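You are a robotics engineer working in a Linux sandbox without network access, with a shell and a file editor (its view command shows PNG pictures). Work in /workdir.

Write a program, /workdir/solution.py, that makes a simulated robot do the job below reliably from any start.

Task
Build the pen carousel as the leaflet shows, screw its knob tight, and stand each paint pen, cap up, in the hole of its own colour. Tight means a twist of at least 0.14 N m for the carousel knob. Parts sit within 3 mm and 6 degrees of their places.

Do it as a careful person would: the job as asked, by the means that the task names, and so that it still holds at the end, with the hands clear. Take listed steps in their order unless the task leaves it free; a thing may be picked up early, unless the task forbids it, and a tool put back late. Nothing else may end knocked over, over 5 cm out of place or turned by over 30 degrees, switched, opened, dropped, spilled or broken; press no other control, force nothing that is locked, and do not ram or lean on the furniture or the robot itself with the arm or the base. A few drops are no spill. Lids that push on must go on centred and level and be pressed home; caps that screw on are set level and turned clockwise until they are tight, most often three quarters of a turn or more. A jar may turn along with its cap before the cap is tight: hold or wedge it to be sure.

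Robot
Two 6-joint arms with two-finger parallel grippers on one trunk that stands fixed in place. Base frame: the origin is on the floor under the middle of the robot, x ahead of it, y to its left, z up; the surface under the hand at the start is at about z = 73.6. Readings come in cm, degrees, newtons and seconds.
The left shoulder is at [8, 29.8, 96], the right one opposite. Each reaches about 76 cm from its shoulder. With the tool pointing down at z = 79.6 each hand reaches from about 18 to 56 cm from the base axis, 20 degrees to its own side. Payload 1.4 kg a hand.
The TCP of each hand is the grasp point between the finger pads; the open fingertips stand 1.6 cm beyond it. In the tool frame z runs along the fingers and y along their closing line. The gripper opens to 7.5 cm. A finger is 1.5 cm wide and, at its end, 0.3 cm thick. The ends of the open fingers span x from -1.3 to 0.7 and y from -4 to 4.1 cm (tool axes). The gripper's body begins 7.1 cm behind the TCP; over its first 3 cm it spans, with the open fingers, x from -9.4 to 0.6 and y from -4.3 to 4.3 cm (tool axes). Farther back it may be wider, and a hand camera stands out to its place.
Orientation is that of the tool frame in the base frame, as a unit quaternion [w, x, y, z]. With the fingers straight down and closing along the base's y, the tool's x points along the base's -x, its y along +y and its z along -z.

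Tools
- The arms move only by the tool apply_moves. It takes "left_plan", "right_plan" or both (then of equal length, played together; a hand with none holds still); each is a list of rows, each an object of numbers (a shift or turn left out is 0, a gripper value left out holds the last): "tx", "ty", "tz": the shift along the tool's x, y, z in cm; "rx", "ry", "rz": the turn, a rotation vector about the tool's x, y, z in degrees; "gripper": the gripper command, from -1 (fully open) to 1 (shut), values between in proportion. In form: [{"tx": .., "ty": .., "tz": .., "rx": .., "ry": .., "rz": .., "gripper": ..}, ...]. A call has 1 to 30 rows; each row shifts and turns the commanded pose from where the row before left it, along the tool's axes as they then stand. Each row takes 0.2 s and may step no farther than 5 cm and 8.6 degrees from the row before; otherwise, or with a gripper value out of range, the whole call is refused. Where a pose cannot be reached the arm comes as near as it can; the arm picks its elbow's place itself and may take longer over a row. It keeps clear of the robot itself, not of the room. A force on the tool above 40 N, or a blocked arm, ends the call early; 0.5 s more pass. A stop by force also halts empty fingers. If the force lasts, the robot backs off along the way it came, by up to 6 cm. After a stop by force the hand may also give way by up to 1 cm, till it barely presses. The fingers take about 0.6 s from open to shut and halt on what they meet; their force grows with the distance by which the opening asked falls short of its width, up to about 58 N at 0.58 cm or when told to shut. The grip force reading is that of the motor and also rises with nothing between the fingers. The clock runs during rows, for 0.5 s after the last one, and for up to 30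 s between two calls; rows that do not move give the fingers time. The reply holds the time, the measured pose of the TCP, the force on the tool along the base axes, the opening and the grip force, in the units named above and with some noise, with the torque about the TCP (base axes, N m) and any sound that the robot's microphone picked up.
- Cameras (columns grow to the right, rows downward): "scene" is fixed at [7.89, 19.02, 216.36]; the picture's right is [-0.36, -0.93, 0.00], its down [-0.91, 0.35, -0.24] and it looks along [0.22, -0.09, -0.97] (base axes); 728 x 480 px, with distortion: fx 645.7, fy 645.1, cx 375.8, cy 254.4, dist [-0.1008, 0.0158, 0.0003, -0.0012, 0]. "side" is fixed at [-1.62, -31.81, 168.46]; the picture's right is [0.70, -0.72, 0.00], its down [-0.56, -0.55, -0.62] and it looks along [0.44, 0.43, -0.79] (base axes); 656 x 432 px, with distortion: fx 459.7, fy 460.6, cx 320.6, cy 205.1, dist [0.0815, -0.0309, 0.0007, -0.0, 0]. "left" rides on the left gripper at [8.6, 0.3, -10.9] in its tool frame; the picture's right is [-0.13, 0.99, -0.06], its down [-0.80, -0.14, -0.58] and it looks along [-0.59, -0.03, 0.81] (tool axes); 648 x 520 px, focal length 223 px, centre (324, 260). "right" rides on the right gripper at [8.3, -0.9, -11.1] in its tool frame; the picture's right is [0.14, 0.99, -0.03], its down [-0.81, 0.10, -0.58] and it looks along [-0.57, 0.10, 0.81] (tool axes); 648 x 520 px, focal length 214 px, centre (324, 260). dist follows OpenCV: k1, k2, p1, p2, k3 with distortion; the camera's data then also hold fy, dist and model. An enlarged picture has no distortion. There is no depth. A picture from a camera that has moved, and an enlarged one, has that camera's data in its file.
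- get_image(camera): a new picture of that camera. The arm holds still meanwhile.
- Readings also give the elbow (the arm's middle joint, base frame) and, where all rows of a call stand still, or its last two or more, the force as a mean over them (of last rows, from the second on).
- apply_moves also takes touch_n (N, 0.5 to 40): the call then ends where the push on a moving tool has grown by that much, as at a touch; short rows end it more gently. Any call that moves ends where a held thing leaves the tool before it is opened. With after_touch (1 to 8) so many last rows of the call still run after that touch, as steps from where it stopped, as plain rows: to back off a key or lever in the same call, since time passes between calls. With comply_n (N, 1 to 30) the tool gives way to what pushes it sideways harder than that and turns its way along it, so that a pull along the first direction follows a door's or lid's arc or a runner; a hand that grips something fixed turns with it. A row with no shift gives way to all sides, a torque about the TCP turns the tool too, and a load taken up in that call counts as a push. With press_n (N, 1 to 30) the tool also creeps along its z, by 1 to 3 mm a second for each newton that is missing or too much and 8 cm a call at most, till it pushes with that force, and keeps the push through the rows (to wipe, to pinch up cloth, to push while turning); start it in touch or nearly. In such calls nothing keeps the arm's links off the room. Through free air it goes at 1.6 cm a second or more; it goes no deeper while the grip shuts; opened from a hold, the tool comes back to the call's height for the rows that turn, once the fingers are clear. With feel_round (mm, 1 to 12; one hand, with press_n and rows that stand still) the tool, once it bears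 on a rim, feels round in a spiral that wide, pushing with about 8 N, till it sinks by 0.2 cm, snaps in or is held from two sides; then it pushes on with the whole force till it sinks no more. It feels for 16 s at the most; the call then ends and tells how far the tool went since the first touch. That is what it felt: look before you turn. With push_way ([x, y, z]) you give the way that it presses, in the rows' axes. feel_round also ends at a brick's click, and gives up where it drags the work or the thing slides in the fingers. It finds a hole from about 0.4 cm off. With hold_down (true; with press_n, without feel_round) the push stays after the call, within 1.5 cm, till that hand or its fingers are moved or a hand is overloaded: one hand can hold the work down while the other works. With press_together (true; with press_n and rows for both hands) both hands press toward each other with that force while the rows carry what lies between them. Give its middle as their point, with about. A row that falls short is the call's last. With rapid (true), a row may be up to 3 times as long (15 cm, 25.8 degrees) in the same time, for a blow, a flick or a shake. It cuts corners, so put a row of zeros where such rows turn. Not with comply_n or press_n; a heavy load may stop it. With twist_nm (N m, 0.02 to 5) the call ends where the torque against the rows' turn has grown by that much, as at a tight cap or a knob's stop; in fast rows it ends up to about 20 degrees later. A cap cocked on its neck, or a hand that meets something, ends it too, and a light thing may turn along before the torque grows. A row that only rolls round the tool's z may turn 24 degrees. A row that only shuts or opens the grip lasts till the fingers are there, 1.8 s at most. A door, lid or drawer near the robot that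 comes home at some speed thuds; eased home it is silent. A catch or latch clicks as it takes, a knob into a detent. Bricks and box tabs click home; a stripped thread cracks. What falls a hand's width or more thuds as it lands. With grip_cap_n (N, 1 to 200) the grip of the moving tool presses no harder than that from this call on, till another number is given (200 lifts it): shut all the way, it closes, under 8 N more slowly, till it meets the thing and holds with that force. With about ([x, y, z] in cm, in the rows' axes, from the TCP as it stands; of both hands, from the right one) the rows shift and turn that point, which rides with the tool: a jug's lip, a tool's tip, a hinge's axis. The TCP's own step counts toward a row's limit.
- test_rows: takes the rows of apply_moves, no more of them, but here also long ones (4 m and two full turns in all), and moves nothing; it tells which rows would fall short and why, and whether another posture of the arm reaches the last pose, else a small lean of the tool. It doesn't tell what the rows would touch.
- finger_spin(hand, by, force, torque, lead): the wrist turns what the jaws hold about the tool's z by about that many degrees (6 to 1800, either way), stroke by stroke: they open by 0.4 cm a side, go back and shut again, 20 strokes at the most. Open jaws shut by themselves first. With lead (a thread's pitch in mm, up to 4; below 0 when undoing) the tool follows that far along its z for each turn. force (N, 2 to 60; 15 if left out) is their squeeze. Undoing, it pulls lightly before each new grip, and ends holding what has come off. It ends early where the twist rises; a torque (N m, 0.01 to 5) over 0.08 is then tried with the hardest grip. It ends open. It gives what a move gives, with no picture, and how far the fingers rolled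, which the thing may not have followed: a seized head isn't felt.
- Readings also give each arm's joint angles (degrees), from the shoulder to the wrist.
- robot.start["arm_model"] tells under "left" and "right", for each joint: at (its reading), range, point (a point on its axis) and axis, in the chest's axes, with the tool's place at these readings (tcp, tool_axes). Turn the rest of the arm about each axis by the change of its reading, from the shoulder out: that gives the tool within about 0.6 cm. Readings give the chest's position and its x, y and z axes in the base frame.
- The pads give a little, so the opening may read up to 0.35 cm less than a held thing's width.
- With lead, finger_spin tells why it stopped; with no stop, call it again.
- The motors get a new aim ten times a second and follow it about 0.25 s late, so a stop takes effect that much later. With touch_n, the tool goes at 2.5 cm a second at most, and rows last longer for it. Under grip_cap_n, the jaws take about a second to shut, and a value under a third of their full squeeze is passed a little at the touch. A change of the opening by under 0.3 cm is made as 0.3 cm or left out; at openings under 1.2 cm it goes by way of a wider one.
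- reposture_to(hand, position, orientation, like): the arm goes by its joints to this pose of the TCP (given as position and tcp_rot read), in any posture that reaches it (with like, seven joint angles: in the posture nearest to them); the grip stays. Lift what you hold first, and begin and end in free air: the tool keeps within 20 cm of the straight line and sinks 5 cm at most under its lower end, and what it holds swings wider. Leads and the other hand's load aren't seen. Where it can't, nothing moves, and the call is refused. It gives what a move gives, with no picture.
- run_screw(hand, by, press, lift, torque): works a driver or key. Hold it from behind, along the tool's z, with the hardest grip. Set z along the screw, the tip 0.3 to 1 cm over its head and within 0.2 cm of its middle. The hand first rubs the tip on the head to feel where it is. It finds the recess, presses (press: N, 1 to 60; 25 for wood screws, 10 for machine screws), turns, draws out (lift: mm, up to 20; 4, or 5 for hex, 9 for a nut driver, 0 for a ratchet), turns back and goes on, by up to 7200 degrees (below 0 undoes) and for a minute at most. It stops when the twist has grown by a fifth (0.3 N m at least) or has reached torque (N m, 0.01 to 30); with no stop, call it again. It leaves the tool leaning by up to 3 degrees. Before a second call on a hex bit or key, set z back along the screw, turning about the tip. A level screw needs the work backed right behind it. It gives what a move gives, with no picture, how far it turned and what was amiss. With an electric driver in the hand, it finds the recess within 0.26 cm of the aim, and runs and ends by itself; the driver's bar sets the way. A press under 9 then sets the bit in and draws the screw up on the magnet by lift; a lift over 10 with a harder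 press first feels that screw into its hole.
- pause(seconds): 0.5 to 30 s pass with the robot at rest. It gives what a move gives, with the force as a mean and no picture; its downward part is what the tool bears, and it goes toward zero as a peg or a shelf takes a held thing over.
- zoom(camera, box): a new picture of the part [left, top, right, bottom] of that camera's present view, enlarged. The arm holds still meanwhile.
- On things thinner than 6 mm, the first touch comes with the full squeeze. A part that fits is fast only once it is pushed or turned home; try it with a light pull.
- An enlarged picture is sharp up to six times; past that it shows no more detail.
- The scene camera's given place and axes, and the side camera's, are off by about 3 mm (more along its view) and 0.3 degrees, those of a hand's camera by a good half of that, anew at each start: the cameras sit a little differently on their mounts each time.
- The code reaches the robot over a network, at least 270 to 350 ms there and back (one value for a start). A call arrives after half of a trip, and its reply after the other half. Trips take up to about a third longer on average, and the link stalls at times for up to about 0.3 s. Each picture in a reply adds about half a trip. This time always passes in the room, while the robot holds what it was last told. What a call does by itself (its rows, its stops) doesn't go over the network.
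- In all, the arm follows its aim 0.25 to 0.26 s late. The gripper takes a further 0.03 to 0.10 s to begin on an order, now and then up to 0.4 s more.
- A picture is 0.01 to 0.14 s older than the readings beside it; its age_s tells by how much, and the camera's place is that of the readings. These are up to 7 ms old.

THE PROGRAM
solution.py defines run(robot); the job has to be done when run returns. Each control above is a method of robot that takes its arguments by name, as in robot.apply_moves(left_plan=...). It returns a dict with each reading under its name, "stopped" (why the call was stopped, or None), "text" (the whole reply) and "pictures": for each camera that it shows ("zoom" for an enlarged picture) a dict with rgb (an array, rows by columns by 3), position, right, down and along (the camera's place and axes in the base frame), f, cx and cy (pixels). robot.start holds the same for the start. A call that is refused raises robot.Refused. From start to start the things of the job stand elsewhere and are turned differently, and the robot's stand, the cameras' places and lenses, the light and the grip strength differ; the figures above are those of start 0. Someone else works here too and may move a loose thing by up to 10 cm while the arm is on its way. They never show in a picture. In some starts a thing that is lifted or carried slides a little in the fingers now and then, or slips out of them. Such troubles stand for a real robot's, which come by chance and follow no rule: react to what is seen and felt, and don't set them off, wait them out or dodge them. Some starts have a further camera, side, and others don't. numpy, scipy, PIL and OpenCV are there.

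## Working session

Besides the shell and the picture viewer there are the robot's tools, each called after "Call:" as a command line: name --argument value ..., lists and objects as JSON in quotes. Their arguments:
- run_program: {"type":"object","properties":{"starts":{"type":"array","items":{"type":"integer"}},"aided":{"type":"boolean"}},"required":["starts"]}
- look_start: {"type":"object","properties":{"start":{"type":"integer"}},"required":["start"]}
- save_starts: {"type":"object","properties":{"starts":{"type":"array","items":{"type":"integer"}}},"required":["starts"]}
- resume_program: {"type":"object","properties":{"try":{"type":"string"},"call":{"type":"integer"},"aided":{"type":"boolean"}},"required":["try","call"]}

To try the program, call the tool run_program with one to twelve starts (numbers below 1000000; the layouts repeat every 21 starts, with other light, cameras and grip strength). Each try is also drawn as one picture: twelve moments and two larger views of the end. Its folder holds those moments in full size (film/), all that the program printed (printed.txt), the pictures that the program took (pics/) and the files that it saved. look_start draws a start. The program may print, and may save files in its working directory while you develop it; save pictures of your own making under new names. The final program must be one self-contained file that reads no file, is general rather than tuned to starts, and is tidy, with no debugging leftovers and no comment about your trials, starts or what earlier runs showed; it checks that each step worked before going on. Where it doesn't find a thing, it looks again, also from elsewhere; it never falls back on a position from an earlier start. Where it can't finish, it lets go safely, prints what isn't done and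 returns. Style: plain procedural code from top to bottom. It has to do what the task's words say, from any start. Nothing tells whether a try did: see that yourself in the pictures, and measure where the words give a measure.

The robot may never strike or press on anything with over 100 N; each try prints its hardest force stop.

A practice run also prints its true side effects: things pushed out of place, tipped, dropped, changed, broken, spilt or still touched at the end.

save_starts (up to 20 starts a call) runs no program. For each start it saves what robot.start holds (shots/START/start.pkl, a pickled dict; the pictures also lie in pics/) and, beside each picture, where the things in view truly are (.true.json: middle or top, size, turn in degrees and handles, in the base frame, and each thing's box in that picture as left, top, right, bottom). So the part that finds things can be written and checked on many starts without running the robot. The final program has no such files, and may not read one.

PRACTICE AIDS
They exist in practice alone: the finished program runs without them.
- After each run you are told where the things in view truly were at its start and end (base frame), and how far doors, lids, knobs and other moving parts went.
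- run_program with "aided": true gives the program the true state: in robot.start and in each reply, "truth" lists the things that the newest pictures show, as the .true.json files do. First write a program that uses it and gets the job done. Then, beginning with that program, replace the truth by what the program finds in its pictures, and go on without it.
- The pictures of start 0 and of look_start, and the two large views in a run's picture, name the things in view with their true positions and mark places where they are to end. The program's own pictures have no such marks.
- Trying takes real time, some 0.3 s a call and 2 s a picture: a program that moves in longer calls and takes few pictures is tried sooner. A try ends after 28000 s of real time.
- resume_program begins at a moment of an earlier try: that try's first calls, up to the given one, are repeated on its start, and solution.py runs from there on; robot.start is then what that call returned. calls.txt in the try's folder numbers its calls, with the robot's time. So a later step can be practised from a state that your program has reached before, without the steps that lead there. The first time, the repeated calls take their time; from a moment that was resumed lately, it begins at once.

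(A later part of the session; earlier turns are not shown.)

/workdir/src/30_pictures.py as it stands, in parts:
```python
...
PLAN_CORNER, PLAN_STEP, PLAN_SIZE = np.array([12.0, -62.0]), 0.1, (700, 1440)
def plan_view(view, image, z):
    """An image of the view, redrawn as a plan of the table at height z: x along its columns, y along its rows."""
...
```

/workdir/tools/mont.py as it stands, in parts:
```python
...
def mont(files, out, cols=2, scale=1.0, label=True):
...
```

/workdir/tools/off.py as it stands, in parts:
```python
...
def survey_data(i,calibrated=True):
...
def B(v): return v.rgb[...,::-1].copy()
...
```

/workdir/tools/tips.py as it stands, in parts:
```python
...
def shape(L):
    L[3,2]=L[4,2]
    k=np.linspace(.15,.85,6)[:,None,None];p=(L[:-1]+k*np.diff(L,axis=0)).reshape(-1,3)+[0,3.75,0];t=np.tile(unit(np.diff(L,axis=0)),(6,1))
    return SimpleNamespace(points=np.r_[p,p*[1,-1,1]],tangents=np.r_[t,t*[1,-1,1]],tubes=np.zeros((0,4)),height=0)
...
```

```bash
cd /workdir; cat dev/common.py dev/aid.py dev/e6.py dev/e7.py dev/e8.py tools/mk.sh tools/off.py tools/sv.py tools/mont.py
```

```text
# ---- dev helpers
import pickle, time, faulthandler, resource, os
np.set_printoptions(precision=2, suppress=True, linewidth=200)
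try: resource.setrlimit(resource.RLIMIT_CPU, (900, 920))
except ValueError: pass
_fh = open('hang.txt', 'w')
def watchdog(seconds): faulthandler.dump_traceback_later(seconds, exit=True, file=_fh)
watchdog(1500)
DEV = SimpleNamespace(calls=0, views=0, truth={}, t0=time.time())
def log(*a):
    with open('log.txt', 'a') as f: print(f'[{DEV.calls} v{DEV.views - 1}]', *[round(float(x), 2) if isinstance(x, (float, np.floating)) else x for x in a], file=f)
class Proxy:
    def __init__(s, robot): s.r = robot; s.start = robot.start; s.Refused = robot.Refused
    def __getattr__(s, name):
        def call(**kw):
            r = getattr(s.r, name)(**kw); DEV.calls += 1
            for t in r.get('truth') or []: DEV.truth[t['name']] = t
            if 'left_position' in r:
                with open('moves.txt', 'a') as f:
                    for h in SIDE:
                        if h + '_plan' in kw or kw.get('hand') == h:
                            print(DEV.calls, h[0], len(kw.get(h + '_plan', [])), {k: v for k, v in kw.items() if 'plan' not in k} or '', r[h + '_position'], 'F', r.get(h + '_mean force', r[h + '_force']), 'M', r[h + '_wrist_torque'], 'gap', r[h + '_finger_gap'], r[h + '_gripper_force'], r['stopped'] or '',
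                                  {k: v for k, v in r.items() if not k.startswith(('left', 'right', 'chest')) and k not in ('t', 'text', 'pictures', 'stopped', 'truth')} or '', file=f)
            return r
        return call
_take_view = take_view
def take_view(job, camera, box=None):
    view = _take_view(job, camera, box)
    d = dict(vars(view)); d['rgb'] = cv2.imencode('.png', view.rgb[..., ::-1], [cv2.IMWRITE_PNG_COMPRESSION, 1])[1]; d['tag'] = DEV.calls; d['truth'] = dict(DEV.truth)
    with open('views.pkl', 'ab') as f: pickle.dump(d, f)
    view.index = DEV.views; DEV.views += 1
    return view
def checkpoint(job, name):
    pickle.dump(({k: v for k, v in vars(job).items() if k != 'robot'}, DEV.calls), open(f'cp_{name}.pkl', 'wb')); log('checkpoint', name, 'cpu', time.process_time(), 'wall', time.time() - DEV.t0)
def restore(robot, run, name):
    d, DEV.calls = pickle.load(open(f'/workdir/runs/{run}/cp_{name}.pkl', 'rb'))
    return SimpleNamespace(robot=Proxy(robot), **d)
def tr(n):
    t = DEV.truth.get(n); return t and (t['centre'], t['tilt'], t['yaw'], t['foot_top_z'])
def pull_in(h, p, yaw, lean, room):
    for d in sorted(range(-12, 30), key=abs):
        q = p - d * heading(azim(h, p))
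        if joint_room(h, tool_pose(q, azim(h, q) + yaw, lean)) >= room: return q
    raise RuntimeError('no pose')
def dev_job(robot):
    job = SimpleNamespace(robot=Proxy(robot), joints={}, play={h: 0.0 for h in SIDE}, scale=1.0, mat_z=75.3, lenses=robot.start['pictures'])
    job.errors = {"left": np.zeros(28), "right": np.zeros(28)}
    job.command = {h: read_pose(robot.start, h) for h in SIDE}
    job.mount = {h: inv(job.command[h]) @ camera_pose(robot.start["pictures"][h]) for h in SIDE}
    job.mount["scene"] = camera_pose(robot.start["pictures"]["scene"]); job.true_mount = dict(job.mount)
    take_readings(job, robot.start)
    return job
def dev_park(h):
    az = 85 * SIDE[h]
    return tool_pose(shoulder(h) + 27 * heading(az) + [0, 0, 6], az, 15)
def dev_go(job, **T):
    return send(job, {h: joint_path(h, job.command[h], reading_for(job, h, T[h])) for h in T})
DEV_VIEWS=[(-20,30,98,10,0),(-8,32,102,35,30),(-3,24,97,40,-25),(-16,18,101,20,-40),(-4,14,98,25,10),(-22,10,97,5,25),
       (-12,6,103,45,-10),(-3,2,97,35,35),(-15,-2,97,20,0),(-6,0,100,45,-30),(-20,16,96,35,45),(-12,26,97,15,-15)]
def azim(h, p): return bearing_of(np.asarray(p) - shoulder(h))
def dev_calibrate(job):
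    dev_go(job, left=dev_park('left'), right=dev_park('right'))
    take_view(job, 'scene'); T = dict(DEV.truth); C = {n: np.array(t['centre']) for n, t in T.items()}
    H, W = job.lenses['scene']['rgb'].shape[:2]
    U = full_pixels(job, 'scene', np.array([[x, y, 75.] for x in range(20, 73, 4) for y in range(-52, 77, 4)]))
    V = []
    for i in range(3):
        for j in range(3):
            b = [max(0, i*W/3-4), max(0, j*H/3-3), min(W, (i+1)*W/3+4), min(H, (j+1)*H/3+3)]
            if ((U > b[:2]) & (U < b[2:])).all(1).any(): V.append(take_view(job, 'scene', b))
    mid = (C['pen tray'] + C['colour wheel']) / 2
    u = C['pen tray'] - C['colour wheel']; u[2] = 0; u *= np.sign(u[1]) / norm(u); v = np.array([u[1], -u[0], 0])
    for h in SIDE:
        for k, (dv, du, z, lean, yaw) in enumerate(DEV_VIEWS):
            p = mid + (dv-2)*v + du*SIDE[h]*u; p[2] = z
            p = pull_in(h, p, yaw*SIDE[h], lean, 4)
            dev_go(job, **{h: tool_pose(p, azim(h, p) + yaw*SIDE[h], lean)}); V.append(take_view(job, h))
        dev_go(job, **{h: dev_park(h)})
    log('miss', calibrate(job, V))
    job.T, job.mid, job.u, job.v = T, mid, u, v
    return V
def in_tool(view, tool):
    w = SimpleNamespace(**vars(view)); w.pose = inv(tool) @ view.pose; w.hands = [(inv(tool) @ t, g) for t, g in view.hands]; return w
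def dev_pick(job, h, n, pose, lean, tip_z, width, force=20):
    sh = SHAPES[n]; c = apply(pose, UP*sh.height/2); az = azim(h, c)
    def grasp(pose): return tool_pose(apply(pose, UP*tip_z), az, lean) @ shift([-0.6, 0, -1.45])
    def G(pose): return shift(-0.75*heading(az)) @ grasp(pose)
    dev_go(job, **{h: shift([0,0,97-G(pose)[2,3]]) @ G(pose)})
    glide(job, h, shift([0,0,9]) @ G(pose), 3); a = look_at(job, h, c, sh.radius+1.5+6*(n=='pen'))
    glide(job, h, shift([0,0,3.5]) @ G(pose), 2, opening=min(7.5, width+1.6)); b = look_at(job, h, c, sh.radius+1.5+6*(n=='pen'))
    f = locate(sh, [pose], 1., [a, b], [.4,.4,.25,1,1,5*(n=='colour wheel'),0]); log(n, 'at', to_six(f.pose), f.found, f.score, tr(n))
    glide(job, h, shift([0,0,0.3]) @ G(f.pose), 1); settle(job, h, G(f.pose), 0.06)
    grip = inv(tool_now(job, h)) @ f.pose
    set_fingers(job, h, 0, grip_cap_n=force); log('gap', gap(job, h))
    nudge(job, h, [0,0,96-tool_now(job,h)[2,3]], 2)
    return grip
def dev_held(job, h, n, grip):
    sh = SHAPES[n]; v = look_at(job, h, apply(tool_now(job,h) @ grip, UP*sh.height/2), max(sh.radius, sh.height/2)+1)
    f = locate(sh, [grip], 1., [in_tool(v, tool_now(job,h))], [.1,.1,.1,1.5,3,1.5,0]); log('held', to_six(inv(grip)@f.pose), f.found, f.score, f.doubt, 'grip', f.pose[:3,3], tr(n))
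    return f.pose
def dev_place_pose(h, grip, point):
    upright = swing(grip[:3,2], -UP)            # tool axes turned so that the part's axis is -z
    P = turn('z', azim(h, point)) @ TOOL_DOWN @ upright
    return shift(point - apply(P, grip[:3,3])) @ P
def run(robot):
    job = dev_job(robot); V = dev_calibrate(job)
    p = np.array([46.5,10.6,74.7]); vs = [v for v in V if in_picture(v, project(v, p), 30) and pixels_per_cm(v, p) > 6]
    f = locate(SHAPES['base'], [shift(p)], 1., vs, [.3,.3,.3,.5,.5,0,0]); job.base = f.pose; log('base', to_six(f.pose), f.found)
    del V, vs
    q = p + [-14,-22,14]; dev_go(job, right=tool_pose(q+[0,0,10], azim('right', q)+20, 35)); dev_go(job, right=tool_pose(q, azim('right', q)+20, 35))
    checkpoint(job, 'cal'); h = 'left'; z = 0.6
    for n, tip, w in (('thrust bearing',.15,3),('pen tray',.85,2.8),('short spacer',.3,2),('colour wheel',1.6,2.8),('long spacer',1.1,2),('nib dish',.5,5.4),('brass collar',.15,1.8)):
        pose = shift(np.r_[job.T[n]['centre'][:2], 74.65]) @ turn('z', -56*(n=='colour wheel'))
        grip = dev_pick(job, h, n, pose, 35, tip, w)
        if n == 'colour wheel': pass
        top = apply(job.base, UP*15.25)
        dev_go(job, left=dev_place_pose(h, grip, top + 3*UP)); grip = dev_held(job, h, n, grip)
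        P = dev_place_pose(h, grip, top + 0.4*UP); glide(job, h, P); settle(job, h, P, 0.04, grip[:3,3])
        look_at(job, h, top, 3); look_at(job, 'right', top, 4)
        for k in range(5):
            P = dev_place_pose(h, grip, top - 0.45*(k+1)*UP); miss = P[:3,3] - tool_now(job,h)[:3,3]
            ok = nudge(job, h, miss*[.7,.7,1], 0.25, touch_n=6); log('down', k, ok, apply(tool_now(job,h), grip[:3,3]) - top, job.reply['left_force'])
            if not ok: break
        look_at(job, 'right', top, 4); log(tr(n))
        low = max(z + 0.15, 15.25 - 8.3 - tip)
        ok = nudge(job, h, apply(job.base, UP*low) - apply(tool_now(job,h), grip[:3,3]), 0.5, touch_n=8); log('lowered', ok, apply(tool_now(job,h), grip[:3,3]) - apply(job.base, UP*z), job.reply['left_force'])
        look_at(job, 'right', top-7*UP, 9)
        set_fingers(job, h, min(7.5, w+1.5)); nudge(job, h, [0,0,96-tool_now(job,h)[2,3]], 2)
        v = look_at(job, 'right', top-7*UP, 9); log('placed', tr(n)); z += SHAPES[n].height
        checkpoint(job, n.split()[-1]+n[0])
def test(job,h,P):
    r = job.robot.test_rows(**{h+'_plan':[dict(zip(("tx", "ty", "tz", "rx", "ry", "rz"), to_six(inv(job.command[h]) @ P).tolist()))]})
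    return r
def run(robot):
    job = restore(robot, '011_start0', 'spacerl'); h='left'; z=11.7
    for n, tip, w, lean, xy in (('nib dish',.5,5.4,15,[29.8,27.8]),('brass collar',.35,1.8,46,None),('knob',.7,3,30,[29.3,-18.4])):
        if n=='knob': P0=tool_now(job,'right'); nudge(job,'right',12*UP,3); dev_go(job,right=dev_park('right'))
        for attempt in range(2):
            take_view(job,'scene')
            grip = dev_pick(job, h, n, shift(np.r_[xy or tr(n)[0][:2], 74.6]), lean if attempt or xy else 25, tip, w)
            if gap(job,h)>1: break
        top = apply(job.base, UP*15.25)
        dev_go(job, left=dev_place_pose(h, grip, top + 3*UP)); grip = dev_held(job, h, n, grip)
        if n=='knob': dev_go(job,right=shift(12*UP)@P0); glide(job,'right',P0,3)
        P = dev_place_pose(h, grip, top + 0.4*UP); glide(job, h, P); settle(job, h, P, 0.06, grip[:3,3])
        look_at(job, h, top, 3); look_at(job, 'right', top, 4)
        if n == 'knob': break
        ok = nudge(job, h, apply(job.base, UP*(z+.1)) - apply(tool_now(job,h), grip[:3,3]), 0.3, touch_n=6); log('lowered', ok, apply(tool_now(job,h), grip[:3,3]) - apply(job.base, UP*z), job.reply['left_force'])
        look_at(job, 'right', top, 4)
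        set_fingers(job, h, min(7.5, w+1.0)); nudge(job, h, [0,0,7], 2)
        v = look_at(job, 'right', top, 4); log('placed', tr(n)); z += SHAPES[n].height
    job.grip = grip; checkpoint(job, 'knob')
    for k in range(8):
        nudge(job, h, -0.15*UP); send(job,{h:[job.command[h]]*3}); log('down', apply(tool_now(job,h), grip[:3,3]) - top, job.reply['left_mean force'])
        if job.reply['left_mean force'][2] > 5: break
    look_at(job, h, top, 3); look_at(job, 'right', top, 3); checkpoint(job, 'on')
    def arc(by, **kw):
        c = job.command[h]; T = true_pose(h, job.errors[h], arm_joints(h, c), job.play[h])
        return send(job, {h: [reading_for(job, h, about(apply(T, grip[:3,3]), turn('z', a)) @ T) for a in np.linspace(0, by, int(abs(by)/6)+1)[1:]]}, **kw)
    for stroke in range(8):
        for k in range(2 if stroke == 0 else 4):
            ok = arc(-30); r=job.reply; log('turn', stroke, k, ok, apply(tool_now(job,h), grip[:3,3]) - top, r['left_force'], r['left_wrist_torque'])
        look_at(job, 'right', top, 3)
        set_fingers(job, h, 4.2); arc(120); set_fingers(job, h, 0)
    checkpoint(job, 'turned')
def run(robot):
    watchdog(2700)
    job = restore(robot, '013_start0', 'turned'); h='left'; top = apply(job.base, UP*15.25)
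    set_fingers(job, h, 4.4)
    def pose(yaw, z): return shift(-0.35*heading(yaw)) @ tool_pose(apply(job.base, UP*z), yaw, 25) @ shift([-0.6, 0, -1.45])
    az = azim(h, top); z = 15.75
    def arc(a, b, z0, z1, step, **kw):
        n = int(abs(a-b)/step)+2
        return send(job, {h: [reading_for(job, h, pose(az+y, zz)) for y, zz in zip(np.linspace(a, b, n)[1:], np.linspace(z0, z1, n)[1:])]}, **kw)
    def yaw(): return wrap(bearing_of(tool_now(job,h)[:3,1]) - 90 - az)
    def twist():
        M=[]
        for k in range(3): take_readings(job, job.robot.pause(seconds=0.5)); M.append(job.reply['left_wrist_torque'][2])
        return np.array(M)
    glide(job, h, pose(az+75, z))
    for stroke in range(24):
        t=time.time(); send(job, {h:[job.command[h]]}, 0, grip_cap_n=20)
        ok = arc(75, -75, z, z-.042, 8, twist_nm=0.2); z -= .042; r = job.reply
        log('stroke', stroke, ok, yaw(), r['left_force'], r['left_wrist_torque'], gap(job,h), r['left_gripper_force'], time.time()-t)
        if stroke % 4 == 0 or not ok: look_at(job, 'right', top, 3)
        if not ok or r['left_wrist_torque'][2] > .15:
            M = twist(); log('twist', M)
            if stroke > 8 and (M.mean() > .1 or yaw() > 55): break
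        send(job, {h:[job.command[h]]}, 4.4); arc(yaw(), 75, z, z, 20, rapid=True)
    send(job, {h:[job.command[h]]}, 4.4); arc(yaw(), 30, z, z, 8); log('free', twist()); send(job, {h:[job.command[h]]}, 0); log('shut', twist())
    for k in range(14):
        arc(30-3*k, 27-3*k, z, z, 2); M = twist(); log('tighten', k, yaw(), M, job.reply['left_force'])
        if M.mean() > .33: break
    look_at(job, h, top, 3); set_fingers(job, h, 4.4); nudge(job, h, 7*UP, 3); checkpoint(job, 'tight')
    for c in ('red','yellow','orange'):
        n = c+' paint pen'; k = COLOURS.index(c)
        P = shift(np.r_[np.array(job.T[n]['centre'][:2])+[-.2,.25], 74.7])
        sh = SHAPES['pen']; azp = azim(h, P[:3,3])
        def G(pose): return shift(-0.3*heading(azp)) @ tool_pose(apply(pose, UP*11.3), azp, 45) @ shift([-0.6, 0, -1.45])
        dev_go(job, left=shift(11*UP)@G(P)); a = look_at(job, h, apply(P, 9*UP), 6)
        glide(job, h, shift(4*UP)@G(P), 2, opening=2.8); b = look_at(job, h, apply(P, 9*UP), 6)
        f = locate(sh, [P], 1., [a, b], [.3,.3,.2,1,1,0,0]); log(n, to_six(f.pose), f.found)
        glide(job, h, G(f.pose), 1); settle(job, h, G(f.pose), .08); grip = inv(tool_now(job,h)) @ f.pose
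        set_fingers(job, h, 0, grip_cap_n=20); log('gap', gap(job,h)); ok = nudge(job, h, 4*UP, .7); log('out', ok, job.reply['left_force']); nudge(job, h, 11*UP, 3)
        hole = apply(job.base @ shift(6.3*UP) @ turn('z', -41), HOLES[k])
        dev_go(job, left=dev_place_pose(h, grip, hole + 10.5*UP))
        v = look_at(job, h, apply(tool_now(job,h)@grip, 6*UP), 8)
        f = locate(sh, [grip], 1., [in_tool(v, tool_now(job,h))], [.1,.1,.1,1,1.5,1,0]); log('held', to_six(inv(grip)@f.pose), f.found, tr(n)); grip = f.pose
        w = look_at(job, h, apply(job.base, 7.7*UP), 8)
        f = locate(SHAPES['colour wheel'], [job.base @ shift(6.3*UP) @ turn('z', tr('colour wheel')[2]+90)], 1., [w], [.15,.15,.1,.5,.5,3,0]); log('wheel', to_six(inv(job.base)@f.pose), f.found, tr('colour wheel'))
        hole = apply(f.pose, HOLES[k]); Q = dev_place_pose(h, grip, hole + .6*UP); glide(job, h, Q, 2); settle(job, h, Q, .06, grip[:3,3])
        look_at(job, h, hole, 3); look_at(job, 'right', hole, 3); log(tr(n))
        for d in (1.5, 3.5):
            ok = nudge(job, h, -d*UP, .3, touch_n=4); log('in', ok, apply(tool_now(job,h), grip[:3,3]) - hole, job.reply['left_force'])
        look_at(job, 'right', hole+3*UP, 9); set_fingers(job, h, 2.0); nudge(job, h, 5*UP, 2); look_at(job, 'right', hole+3*UP, 9); log('stands', tr(n), tr('colour wheel'), tr('pen tray'))
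        checkpoint(job, c)
#!/bin/sh
cd /workdir; cat src/[0-8]*.py dev/common.py "$@" > solution.py; python3 -m py_compile solution.py
import sys,glob,time,pickle; sys.path.insert(0,'/workdir/tools')
import numpy as np
from lg import load,mont
np.set_printoptions(precision=2, suppress=True, linewidth=200)
for _f in sorted(glob.glob('/workdir/src/[0-8]*.py')): exec(compile(open(_f).read(),_f,'exec'))
from scipy.spatial.transform import Rotation
def rpose(h,r):
    q=r[h+'_tcp_rot'];P=shift(r[h+'_position']);P[:3,:3]=Rotation.from_quat(list(q[1:])+[q[0]]).as_matrix();return P
def survey_data(i,calibrated=True):
    L=load(f'S{i}');job=SimpleNamespace(mount={'scene':camera_pose(L[0]['pic'])},z=75.,scale=1.)
    for h in SIDE:
        M=[inv(rpose(h,e['read']))@camera_pose(e['pic']) for e in L if e['cam']==h and e['tag']=='cal']
        job.mount[h]=M[0]@to_pose(np.mean([to_six(inv(M[0])@m) for m in M],0))
    V=[];last={'left':75,'right':-75};play={}
    for e in L[1:]:
        c=e['pic'];v=SimpleNamespace(camera=e['cam'],rgb=c['rgb'],pose=camera_pose(c),f=c['f'],centre=np.array([c['cx'],c['cy']])-.5,tag=e['tag'],hands=[])
        if v.camera in SIDE:
            h=v.camera;v.joints=arm_joints(h,v.pose@inv(job.mount[h]))
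            if e['tag']=='cal': play[h]=np.sign(v.joints[0]-last[h]);last[h]=v.joints[0]
            v.play=play[h]
        V.append(v)
    T={t['name']:t for t in L[0]['truth']}
    if calibrated:
        u=pickle.load(open(f'/workdir/runs/S{i}/cal.pkl','rb'))
        for v,p in zip(V,view_poses(job,V,u)):
            v.pose=p
            if v.camera in SIDE: v.hands=[(p@inv(job.mount[v.camera]),7.5)]
        job.errors=dict(zip(SIDE,u[:-6].reshape(2,-1)))
    return job,V,T
def views_of(run):
    V=[]
    with open(f'/workdir/runs/{run}/views.pkl','rb') as f:
        try:
            for _ in range(100000):
                d=pickle.load(f);d['rgb']=cv2.imdecode(d['rgb'],1)[...,::-1].copy();V.append(SimpleNamespace(**d))
        except EOFError: pass
    return V
def B(v): return v.rgb[...,::-1].copy()
def rectify(v,P,a,b,ra,rb,k=40,off=(0,0,0),gamma=0.6):
    A,Bb=np.meshgrid(np.arange(ra[0],ra[1],1/k),np.arange(rb[0],rb[1],1/k))
    pts=np.zeros(A.shape+(3,))+off;pts[...,a]=A;pts[...,b]=Bb
    im=np.uint8(255*(sample(B(v),project(v,apply(P,pts)))/255.)**gamma)
    for x in range(ra[0],ra[1]):
        cv2.putText(im,str(x),(int((x-ra[0])*k),10),0,.4,(0,0,255),1)
        for y in range(rb[0],rb[1]): cv2.circle(im,(int((x-ra[0])*k),int((y-rb[0])*k)),3 if x==y==0 else 1,(0,0,255),-1)
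    for y in range(rb[0],rb[1]): cv2.putText(im,str(y),(0,int((y-rb[0])*k)+4),0,.4,(0,0,255),1)
    return im
def draw(v,shape,pose,scale=1.,im=None,off=0,col=(0,0,255),screens=()):
    im=B(v) if im is None else im
    p,n=outline(shape,sized(pose,scale),v,screens)
    for u in project(v,apply(sized(pose,scale),p))+off: cv2.circle(im,(int(u[0]*16),int(u[1]*16)),18,col,-1,cv2.LINE_AA,4)
    return im
def tri(obs):
    A=np.zeros((3,3));b=np.zeros(3)
    for v,u in obs:
        w=rays(v,u);M=np.eye(3)-np.outer(w,w);A+=M;b+=M@v.pose[:3,3]
    p=np.linalg.solve(A,b);return p,np.array([norm(project(v,p)-u) for v,u in obs])
def in_tool(view, tool):
    w = SimpleNamespace(**vars(view)); w.pose = inv(tool) @ view.pose; w.hands = [(inv(tool) @ t, g) for t, g in view.hands]; return w
from off import *
V=views_of(sys.argv[1]);I=[]
for a in sys.argv[4:]:
    I+=list(range(int(a.split('-')[0]),int(a.split('-')[-1])+1))
ims=[]
for i in I:
    im=B(V[i]);im=np.ascontiguousarray(im[::-1,::-1]) if V[i].camera in SIDE else im
    cv2.putText(im,f'{i} {V[i].camera[0]}',(5,40),0,1.3,(0,0,255),3);ims.append(cv2.resize(im,(648,520)))
mont(ims,'../v/a.png',int(sys.argv[2]),float(sys.argv[3]))
import sys, cv2, numpy as np
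def mont(files, out, cols=2, scale=1.0, label=True):
    ims=[cv2.imread(f) if isinstance(f,str) else f for f in files]
    if scale!=1: ims=[cv2.resize(i,None,fx=scale,fy=scale,interpolation=cv2.INTER_AREA if scale<1 else cv2.INTER_CUBIC) for i in ims]
    h=max(i.shape[0] for i in ims); w=max(i.shape[1] for i in ims)
    rows=(len(ims)+cols-1)//cols
    M=np.zeros((rows*h,cols*w,3),np.uint8)
    for k,i in enumerate(ims):
        i=i.copy()
        if label and isinstance(files[k],str):
            p=files[k].split('/')
            t=(p[-3] if len(p)>2 else '')+'/'+p[-1][:-4]
            cv2.putText(i,t,(3,12),0,0.4,(0,0,0),3); cv2.putText(i,t,(3,12),0,0.4,(0,255,255),1)
        M[k//cols*h:k//cols*h+i.shape[0],k%cols*w:k%cols*w+i.shape[1]]=i
    cv2.imwrite(out,M)
if __name__=='__main__':
    mont(sys.argv[4:], sys.argv[1], int(sys.argv[2]), float(sys.argv[3]))
```

```bash
cd /workdir; ls runs/014_start0 runs/S21 runs/S21/*; cat runs/014_start0/printed.txt | tail -30; grep -n -i -E "sound|crack|click|stopped" runs/014_start0/moves.txt | head; sed -n 1,80p runs/014_start0/moves.txt | cut -c1-260
```

```text
runs/S21/cal.pkl
runs/S21/calls.txt
runs/S21/film.png
runs/S21/log.pkl
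runs/S21/printed.txt
runs/S21/solution.py

runs/014_start0:
calls.txt
cp_orange.pkl
cp_red.pkl
cp_tight.pkl
cp_yellow.pkl
film
film.png
hang.txt
log.txt
moves.txt
pics
printed.txt
solution.py
views.pkl

runs/S21:
cal.pkl
calls.txt
film
film.png
log.pkl
printed.txt
solution.py

runs/S21/film:
00_0s.png
01_10s.png
02_16s.png
03_32s.png
04_40s.png
05_58s.png
06_63s.png
07_84s.png
08_93s.png
09_109s.png
10_118s.png
11_130s.png
44:459 l 19 {'twist_nm': 0.2} [46.82, 10.46, 91.72] F [1.9, 1.0, 2.8] M [0.04, 0.07, -0.13] gap 2.86 17.7 stopped in row 18 (left hand): the torque grew by the amount asked; the commanded pose is now the measured one {'stopped in row 18 (left hand)': 'the torque grew by the amount asked; the commanded pose is now the measured one'}
48:467 l 19 {'twist_nm': 0.2} [46.57, 11.05, 91.29] F [1.0, 0.5, -0.4] M [0.04, 0.02, -0.06] gap 2.86 17.2 stopped in row 3 (left hand): the torque grew by the amount asked; the commanded pose is now the measured one {'stopped in row 3 (left hand)': 'the torque grew by the amount asked; the commanded pose is now the measured one'}
413 l 3  [46.06, 10.53, 91.1] F [-0.14, 0.28, 0.19] M [0.01, 0.05, 0.02] gap 4.45 0.0  
414 l 4  [46.38, 10.69, 92.13] F [-0.3, 0.6, 0.6] M [0.01, 0.0, -0.04] gap 4.45 0.1  
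415 l 1 {'grip_cap_n': 20} [46.3, 10.67, 92.0] F [0.17, -0.18, 0.28] M [0.05, 0.02, 0.0] gap 2.91 16.4  
416 l 19 {'twist_nm': 0.2} [46.9, 10.81, 92.08] F [0.6, -0.7, -0.2] M [0.04, 0.14, 0.02] gap 2.91 15.9  
418 l 1  [46.95, 10.8, 92.05] F [0.15, -0.3, -0.16] M [0.02, 0.01, 0.04] gap 4.39 0.0  
419 l 8 {'rapid': True} [46.6, 11.0, 92.14] F [-2.5, 1.2, -1.0] M [-0.02, 0.01, 0.03] gap 4.39 0.0  
420 l 1 {'grip_cap_n': 20} [46.56, 10.94, 92.1] F [-1.02, 0.73, -0.07] M [-0.04, -0.01, -0.02] gap 2.86 17.0  
421 l 19 {'twist_nm': 0.2} [46.85, 10.45, 92.14] F [-1.9, -0.5, -1.0] M [-0.1, 0.01, 0.02] gap 2.86 17.0  
422 l 1  [46.81, 10.46, 92.1] F [0.53, -0.24, 0.04] M [-0.03, 0.01, 0.02] gap 4.37 0.1  
423 l 8 {'rapid': True} [46.5, 10.94, 92.06] F [-1.9, 2.5, 0.2] M [0.0, -0.01, -0.04] gap 4.37 0.0  
424 l 1 {'grip_cap_n': 20} [46.56, 10.98, 92.1] F [-0.27, 0.0, 0.16] M [0.0, 0.01, -0.02] gap 2.86 16.7  
425 l 19 {'twist_nm': 0.2} [46.85, 10.42, 92.17] F [-1.5, -0.1, 0.0] M [0.0, 0.15, 0.0] gap 2.86 17.1  
426 l 1  [46.86, 10.55, 92.26] F [-1.59, 0.33, -0.49] M [0.01, 0.01, -0.02] gap 4.37 0.0  
427 l 8 {'rapid': True} [46.46, 10.91, 92.08] F [0.8, 0.6, 0.5] M [-0.02, -0.02, 0.0] gap 4.37 0.0  
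428 l 1 {'grip_cap_n': 20} [46.5, 10.91, 92.05] F [-0.22, 0.09, 0.51] M [0.0, 0.04, 0.02] gap 2.86 16.5  
429 l 19 {'twist_nm': 0.2} [46.87, 10.48, 92.12] F [-2.7, 1.2, 0.1] M [-0.05, 0.09, 0.05] gap 2.86 16.4  
430 l 1  [46.87, 10.5, 92.12] F [-0.98, 0.05, -0.24] M [0.04, 0.01, 0.02] gap 4.37 0.0  
431 l 8 {'rapid': True} [46.55, 10.98, 92.09] F [-2.5, 1.9, 0.4] M [0.02, -0.05, -0.02] gap 4.37 0.0  
432 l 1 {'grip_cap_n': 20} [46.56, 10.97, 91.99] F [-1.21, 0.78, -0.32] M [-0.05, -0.04, 0.02] gap 2.86 17.3  
433 l 19 {'twist_nm': 0.2} [46.84, 10.42, 92.03] F [-2.3, -0.3, -0.5] M [0.01, 0.04, 0.09] gap 2.86 17.0  
435 l 1  [46.84, 10.58, 92.08] F [-1.2, -0.05, -0.31] M [-0.03, -0.03, -0.01] gap 4.37 0.0  
436 l 8 {'rapid': True} [46.47, 10.94, 92.07] F [-2.9, 1.9, -0.9] M [-0.04, 0.01, 0.0] gap 4.37 0.0  
437 l 1 {'grip_cap_n': 20} [46.58, 11.02, 91.92] F [0.17, -0.16, 0.56] M [-0.04, -0.02, 0.02] gap 2.86 17.0  
438 l 19 {'twist_nm': 0.2} [46.88, 10.44, 92.0] F [-1.9, -0.2, -0.5] M [-0.03, 0.0, 0.01] gap 2.86 18.0  
439 l 1  [46.91, 10.48, 92.03] F [-0.48, -0.48, -0.41] M [0.01, -0.01, 0.01] gap 4.37 0.0  
440 l 8 {'rapid': True} [46.43, 11.08, 91.94] F [-1.6, 1.3, -0.2] M [-0.01, 0.02, -0.06] gap 4.37 0.1  
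441 l 1 {'grip_cap_n': 20} [46.56, 11.01, 91.99] F [0.34, -0.1, 0.48] M [-0.03, 0.06, -0.01] gap 2.86 17.7  
442 l 19 {'twist_nm': 0.2} [46.82, 10.36, 92.06] F [-2.1, 0.0, -0.4] M [-0.03, 0.37, 0.03] gap 2.86 18.1  
443 l 1  [46.88, 10.57, 92.11] F [0.19, 0.06, -0.12] M [-0.03, 0.0, 0.04] gap 4.37 0.2  
444 l 8 {'rapid': True} [46.48, 11.09, 91.94] F [-2.0, 1.5, 0.0] M [-0.04, 0.02, -0.05] gap 4.37 0.0  
445 l 1 {'grip_cap_n': 20} [46.57, 11.04, 91.86] F [-0.47, 0.4, 0.01] M [-0.02, -0.01, 0.0] gap 2.89 17.3  
446 l 19 {'twist_nm': 0.2} [46.76, 10.43, 91.95] F [0.6, -1.4, -0.4] M [0.0, 0.3, 0.04] gap 2.89 17.2  
447 l 1  [46.82, 10.56, 91.94] F [0.22, -0.35, -0.12] M [-0.03, -0.02, 0.02] gap 4.37 0.0  
448 l 8 {'rapid': True} [46.44, 11.08, 91.85] F [-2.1, 2.1, -1.3] M [-0.01, 0.02, -0.03] gap 4.37 0.1  
449 l 1 {'grip_cap_n': 20} [46.58, 11.04, 91.83] F [0.43, -0.17, 0.34] M [0.01, 0.02, -0.05] gap 2.86 16.6  
450 l 19 {'twist_nm': 0.2} [46.85, 10.42, 91.89] F [-1.7, -0.7, 0.3] M [0.08, 0.26, 0.04] gap 2.89 17.5  
452 l 1  [46.93, 10.79, 91.78] F [0.41, -0.36, -0.11] M [-0.01, 0.03, -0.01] gap 4.37 0.0  
453 l 8 {'rapid': True} [46.37, 11.07, 91.86] F [-1.3, 1.4, -0.3] M [-0.02, -0.01, 0.0] gap 4.37 0.0  
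454 l 1 {'grip_cap_n': 20} [46.57, 11.0, 91.8] F [-0.28, 0.18, 0.04] M [-0.03, -0.06, -0.03] gap 2.86 17.0  
455 l 19 {'twist_nm': 0.2} [46.83, 10.46, 91.88] F [0.1, -0.2, -0.1] M [-0.02, 0.37, 0.03] gap 2.86 18.1  
456 l 1  [46.93, 10.7, 91.86] F [0.52, -0.84, -0.01] M [-0.01, 0.02, 0.01] gap 4.37 0.1  
457 l 8 {'rapid': True} [46.38, 11.14, 91.69] F [-2.2, 1.4, -0.1] M [-0.02, 0.02, -0.04] gap 4.37 0.1  
458 l 1 {'grip_cap_n': 20} [46.57, 11.07, 91.66] F [-0.52, 0.5, -0.19] M [0.02, -0.04, -0.01] gap 2.86 16.5  
459 l 19 {'twist_nm': 0.2} [46.82, 10.46, 91.72] F [1.9, 1.0, 2.8] M [0.04, 0.07, -0.13] gap 2.86 17.7 stopped in row 18 (left hand): the torque grew by the amount asked; the commanded pose is now the measured one {'stopped in row 18 (left hand)': 'the torque 
464 l 1  [46.82, 10.46, 91.7] F [-0.25, -0.29, 0.16] M [-0.01, -0.01, 0.03] gap 4.37 0.0  
465 l 7 {'rapid': True} [46.29, 10.92, 91.37] F [-2.4, 1.2, -0.8] M [-0.06, -0.01, -0.04] gap 4.37 0.1  
466 l 1 {'grip_cap_n': 20} [46.45, 10.93, 91.38] F [-0.39, 0.31, -0.06] M [-0.03, -0.01, 0.07] gap 2.83 16.2  
467 l 19 {'twist_nm': 0.2} [46.57, 11.05, 91.29] F [1.0, 0.5, -0.4] M [0.04, 0.02, -0.06] gap 2.86 17.2 stopped in row 3 (left hand): the torque grew by the amount asked; the commanded pose is now the measured one {'stopped in row 3 (left hand)': 'the torque g
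472 l 1  [46.54, 11.09, 91.2] F [0.33, -0.11, -0.33] M [0.0, -0.02, 0.0] gap 4.45 0.1  
473 l 5  [46.43, 10.98, 91.1] F [2.0, -1.4, -1.1] M [0.0, -0.01, 0.06] gap 4.45 0.1  
477 l 1  [46.36, 10.99, 91.24] F [-0.28, -0.18, -0.16] M [0.06, -0.03, 0.01] gap 2.91 16.1  
481 l 2  [46.4, 11.03, 91.24] F [0.4, -2.5, 1.1] M [0.09, -0.01, 0.28] gap 2.89 17.8  
485 l 2  [46.44, 10.99, 91.2] F [0.9, -1.3, 0.4] M [0.02, 0.02, 0.25] gap 2.91 18.3  
489 l 2  [46.48, 10.98, 91.22] F [2.0, -0.8, 1.8] M [0.01, -0.02, 0.28] gap 2.91 18.0  
493 l 2  [46.41, 10.99, 91.18] F [-0.3, 0.0, -0.5] M [-0.06, 0.0, 0.12] gap 2.89 17.6  
497 l 2  [46.39, 11.04, 91.19] F [-0.1, -0.8, 1.8] M [0.04, -0.02, 0.13] gap 2.86 16.6  
501 l 2  [46.28, 11.0, 91.16] F [-0.4, -0.3, 0.3] M [-0.03, 0.01, 0.06] gap 2.86 16.5  
505 l 2  [46.29, 11.0, 91.19] F [0.1, -0.9, 0.1] M [-0.03, 0.03, 0.27] gap 2.86 15.8  
509 l 2  [46.38, 11.07, 91.16] F [-0.9, 0.5, -0.4] M [0.03, -0.05, 0.23] gap 2.86 16.4  
513 l 2  [46.38, 10.94, 91.13] F [-2.1, -0.8, -0.5] M [-0.06, -0.02, 0.32] gap 2.86 16.8  
517 l 2  [46.46, 11.0, 91.19] F [1.2, -1.5, 0.3] M [-0.07, 0.04, 0.31] gap 2.86 18.1  
521 l 2  [46.5, 10.95, 91.17] F [-0.2, 0.4, 0.6] M [0.01, 0.04, 0.28] gap 2.89 18.9  
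525 l 2  [46.56, 10.9, 91.15] F [0.9, -1.3, 0.2] M [-0.06, 0.09, 0.32] gap 2.89 19.2  
529 l 2  [46.6, 10.89, 91.16] F [-0.1, -0.7, -0.6] M [-0.06, -0.01, 0.24] gap 2.91 19.4  
533 l 2  [46.59, 10.95, 91.17] F [0.4, 0.4, 0.7] M [-0.1, 0.06, 0.19] gap 2.91 18.8  
538 l 3  [46.61, 10.95, 91.18] F [0.37, -0.15, 0.06] M [0.0, 0.01, 0.01] gap 4.39 0.1  
539 l 3  [46.41, 11.08, 97.95] F [0.4, 0.2, -1.4] M [0.02, -0.02, 0.0] gap 4.39 0.0  
540 l 13  [57.11, 43.71, 98.58] F [-2.4, -1.4, -1.3] M [-0.03, -0.04, 0.03] gap 4.39 0.1  
542 l 4  [56.76, 43.72, 91.93] F [1.3, 0.9, 0.5] M [0.07, -0.02, 0.0] gap 2.89 0.0  
544 l 4  [56.88, 43.83, 87.83] F [-0.3, -0.2, -0.1] M [0.0, -0.01, 0.01] gap 2.89 0.1  
545 l 1  [57.03, 43.72, 87.48] F [-0.6, 0.1, 1.5] M [0.0, 0.01, -0.01] gap 2.89 0.0  
546 l 1  [56.97, 43.82, 87.38] F [-0.8, -0.1, 0.4] M [0.05, 0.03, -0.03] gap 2.89 0.1  
547 l 3 {'grip_cap_n': 20} [56.98, 43.85, 87.25] F [-0.3, -0.14, -0.04] M [0.01, 0.0, 0.01] gap 1.17 20.1  
548 l 6  [56.8, 43.76, 90.47] F [0.3, 0.0, -1.0] M [-0.04, -0.03, 0.02] gap 1.14 19.8  
549 l 4  [57.02, 43.8, 102.31] F [-1.3, 0.0, -1.2] M [0.02, -0.06, -0.03] gap 1.14 19.9  
550 l 13  [50.34, 7.43, 104.89] F [1.7, -0.6, 0.5] M [0.01, 0.01, -0.04] gap 1.14 19.6  
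553 l 6  [49.96, 7.39, 95.52] F [0.4, 0.3, 0.1] M [0.06, -0.01, -0.02] gap 1.14 19.7  
554 l 1  [49.9, 7.43, 94.86] F [-0.6, -0.2, 0.3] M [-0.04, 0.04, 0.0] gap 1.14 19.3  
555 l 1  [50.0, 7.42, 94.6] F [-0.8, 0.1, -0.3] M [0.03, -0.02, -0.03] gap 1.14 20.5  
556 l 1  [50.26, 7.34, 95.06] F [-1.0, 0.4, -1.1] M [-0.02, -0.03, 0.01] gap 1.14 19.3  
```

```bash
cd /workdir/tools; python3 sv.py 014_start0 6 0.45 0-29; cat lg.py; ls ../shots | head -30; ls ../shots/0 ../shots/0/*
```

```text
import pickle, cv2, numpy as np, sys
sys.path.insert(0,'/workdir/dev'); sys.path.insert(0,'/workdir/tools')
from mont import mont
def load(run):
    L=pickle.load(open(f'/workdir/runs/{run}/log.pkl','rb'))
    for e in L: e['pic']['rgb']=cv2.imdecode(e['pic']['rgb'],1)[...,::-1].copy()
    return L
def bgr(e): return e['pic']['rgb'][...,::-1].copy()
0
1
10
11
12
13
14
15
16
17
18
19
2
3
4
5
6
7
8
9
../shots/0/start.pkl

../shots/0:
pics
start.pkl

../shots/0/pics:
000_left.json
000_left.png
000_left.true.json
000_right.json
000_right.png
000_right.true.json
000_scene.json
000_scene.png
000_scene.true.json
000_side.json
000_side.png
000_side.true.json
```

View /workdir/v/a.png

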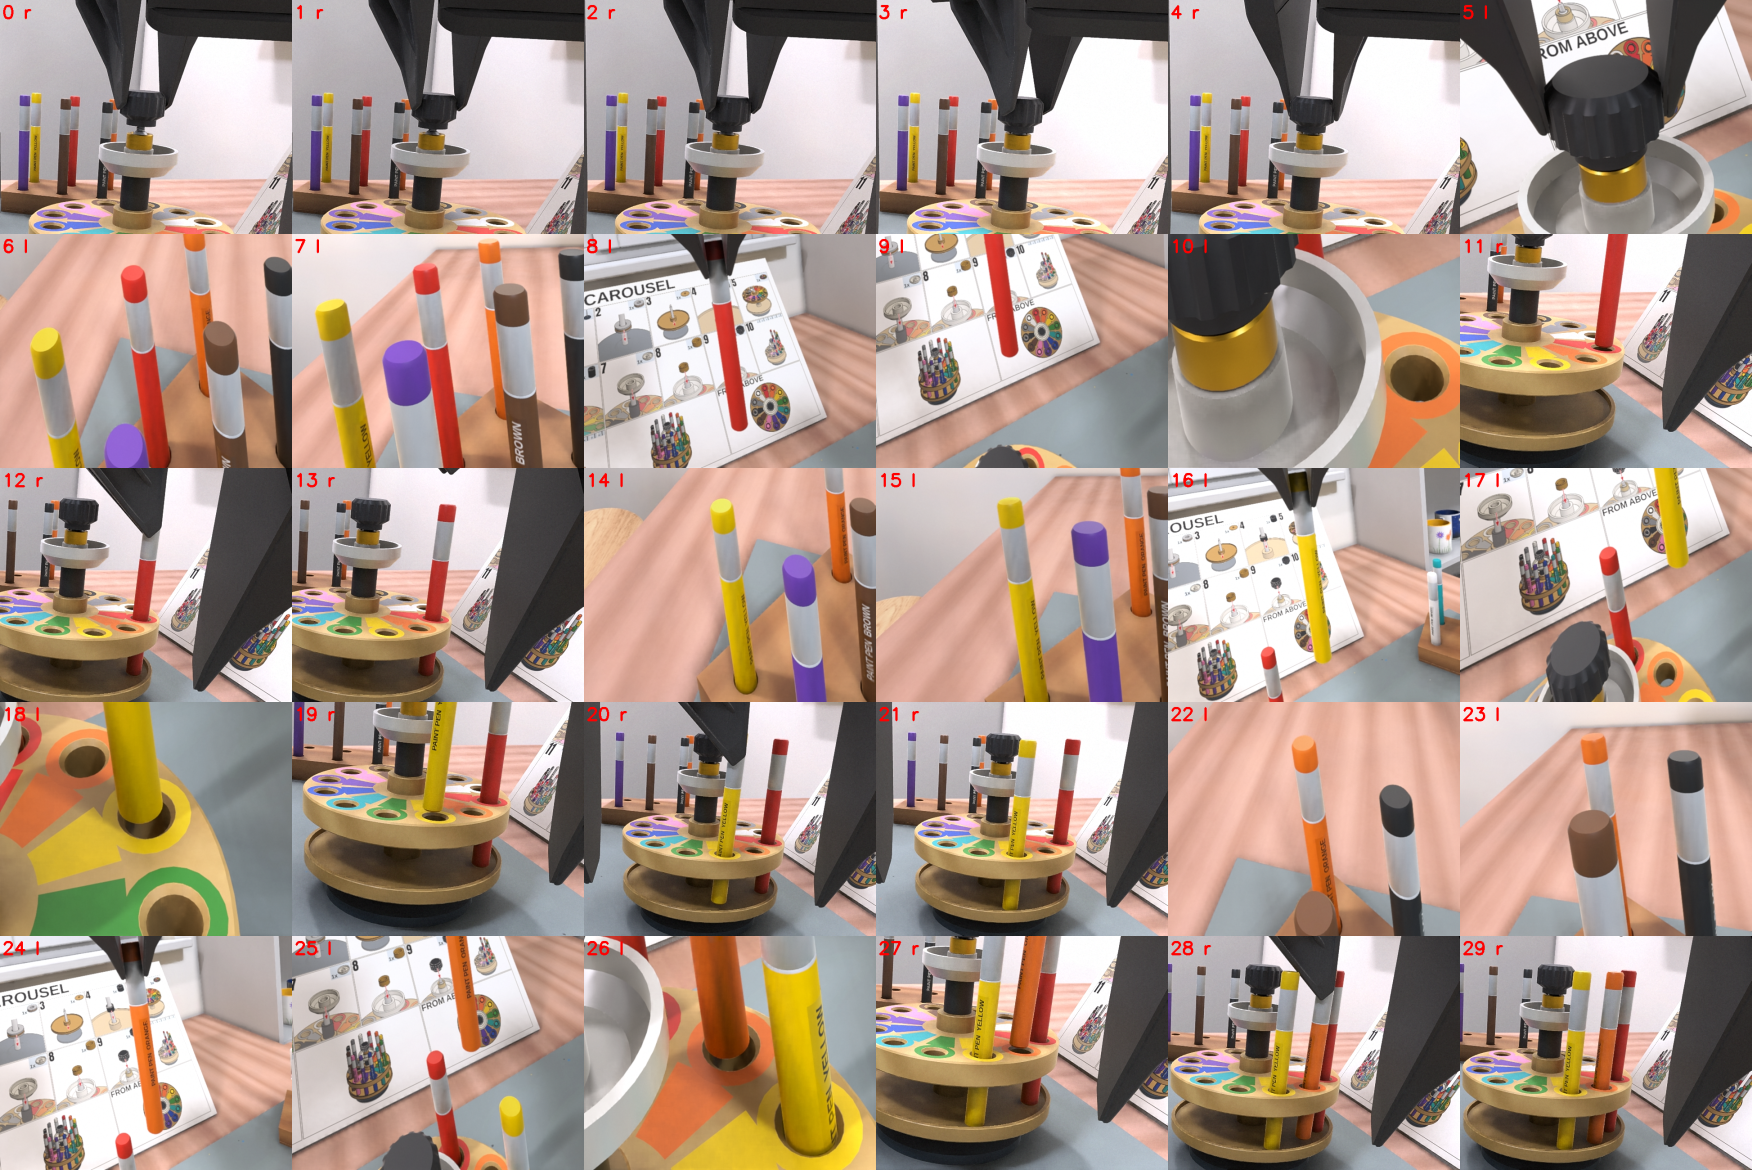

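View /workdir/runs/014_start0/film.png

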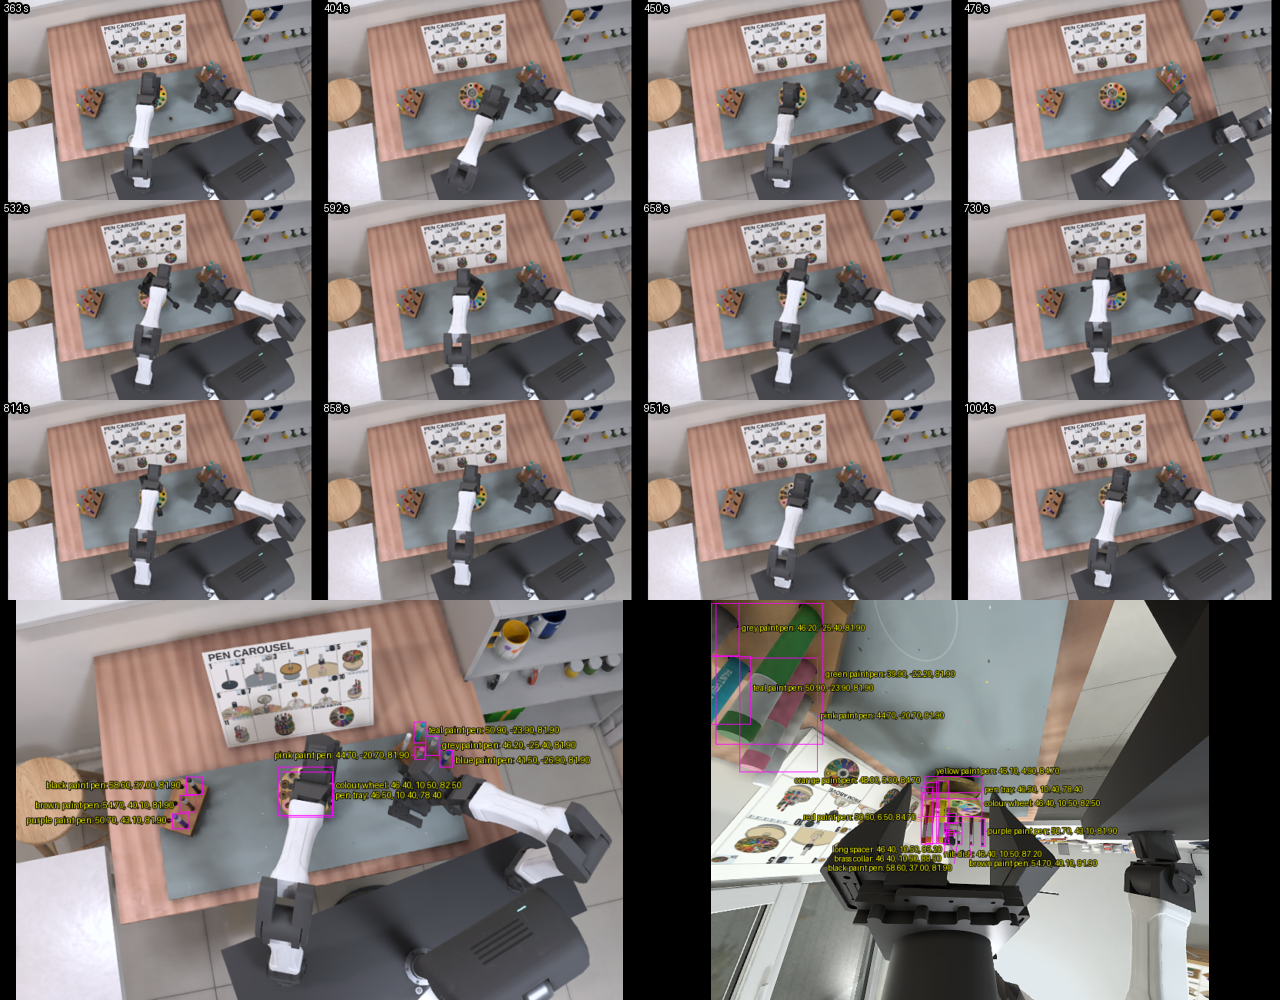

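```bash
cd /workdir/tools; cat ../dev/e4.py | head -40; cat > plans.py <<'E'
from off import *
ims=[]
for i in range(int(sys.argv[1]),int(sys.argv[2])):
    job,V,T=survey_data(i)
    if i==int(sys.argv[1]): print([(v.camera[0],v.tag,round(v.f)) for v in V])
    z=T['pen tray']['foot_top_z'][0]
    P=np.zeros(PLAN_SIZE[::-1]+(3,),np.uint8)
    for v in V:
        if v.camera=='scene':
            p=plan_view(v,B(v),z);m=plan_view(v,np.full(v.rgb.shape[:2],255,np.uint8),z)==255;P[m]=p[m]
    P=np.ascontiguousarray(P.transpose(1,0,2)[::-1,::-1]);cv2.putText(P,str(i%21),(5,60),0,2,(0,0,255),4);ims.append(P)
mont(ims,'../v/a.png',3,0.44)
E
python3 plans.py 21 33
```

```text
def run(robot):
    g=Rig(robot);h='left';rng=np.random.default_rng(0);log=[]
    def step(a,n=1,still=0):
        a0=ik(h,*g.cmd[h]);rows=[]
        for k in range(1,n+1):
            nx=fk(h,a0+(a-a0)*k/n);rows.append(row(*g.cmd[h],*nx));g.cmd[h]=nx
        r=robot.apply_moves(left_plan=rows+[{'tx':0}]*still)
        log.append(dict(cmd=a.copy(),got=ik(h,*pose(h,r)),q=joints(h,r),n=n,still=still,t=r['t'],F=r['left_force'],M=r['left_wrist_torque'],p=r['left_position'],pc=g.cmd[h][0]))
    p=np.array([42,15,104.]);g.go(left=(p,tool(azim(h,p),30)),right=park('right'))
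    a=ik(h,*g.cmd[h]);a0=a.copy()
    for k in range(4): step(a)
    for sg in (1,-1,1):
        for k in range(14):
            a=a+sg*0.08;step(a)
    for k in range(4): step(a)
    for size in (0.15,0.4,1,3):
        for k in range(14):
            a=a0+rng.normal(size=6)*size;step(a,n=(1 if size<1 else 4)*(1+2*(k%2)))
            if k%3==0: step(a)
    pickle.dump(log,open('fr.pkl','wb'))
[('s', 'tile', 1602), ('s', 'tile', 1612), ('s', 'tile', 1586), ('s', 'tile', 1640), ('s', 'tile', 1651), ('s', 'tile', 1635), ('s', 'tile', 1594), ('s', 'tile', 1610), ('s', 'tile', 1584), ('s', 'wheel', 2562), ('s', 'tray', 2549), ('s', 'base', 2566), ('s', 'rack', 2506), ('s', 'rack', 2534), ('s', 'leaflet', 1690), ('l', 'cal', 243), ('l', 'cal', 243), ('l', 'cal', 243), ('l', 'cal', 243), ('l', 'base', 607), ('l', 'cal', 243), ('l', 'cal', 243), ('l', 'long', 972), ('l', 'dish', 972), ('l', 'cal', 243), ('l', 'cal', 243), ('l', 'cal', 243), ('l', 'base', 607), ('l', 'cal', 243), ('l', 'cal', 243), ('l', 'cal', 243), ('r', 'cal', 234), ('r', 'cal', 234), ('r', 'cal', 234), ('r', 'cal', 234), ('r', 'base', 585), ('r', 'cal', 234), ('r', 'cal', 234), ('r', 'long', 936), ('r', 'dish', 936), ('r', 'cal', 234), ('r', 'cal', 234), ('r', 'cal', 234), ('r', 'base', 585), ('r', 'cal', 234), ('r', 'cal', 234), ('r', 'cal', 234)]
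```

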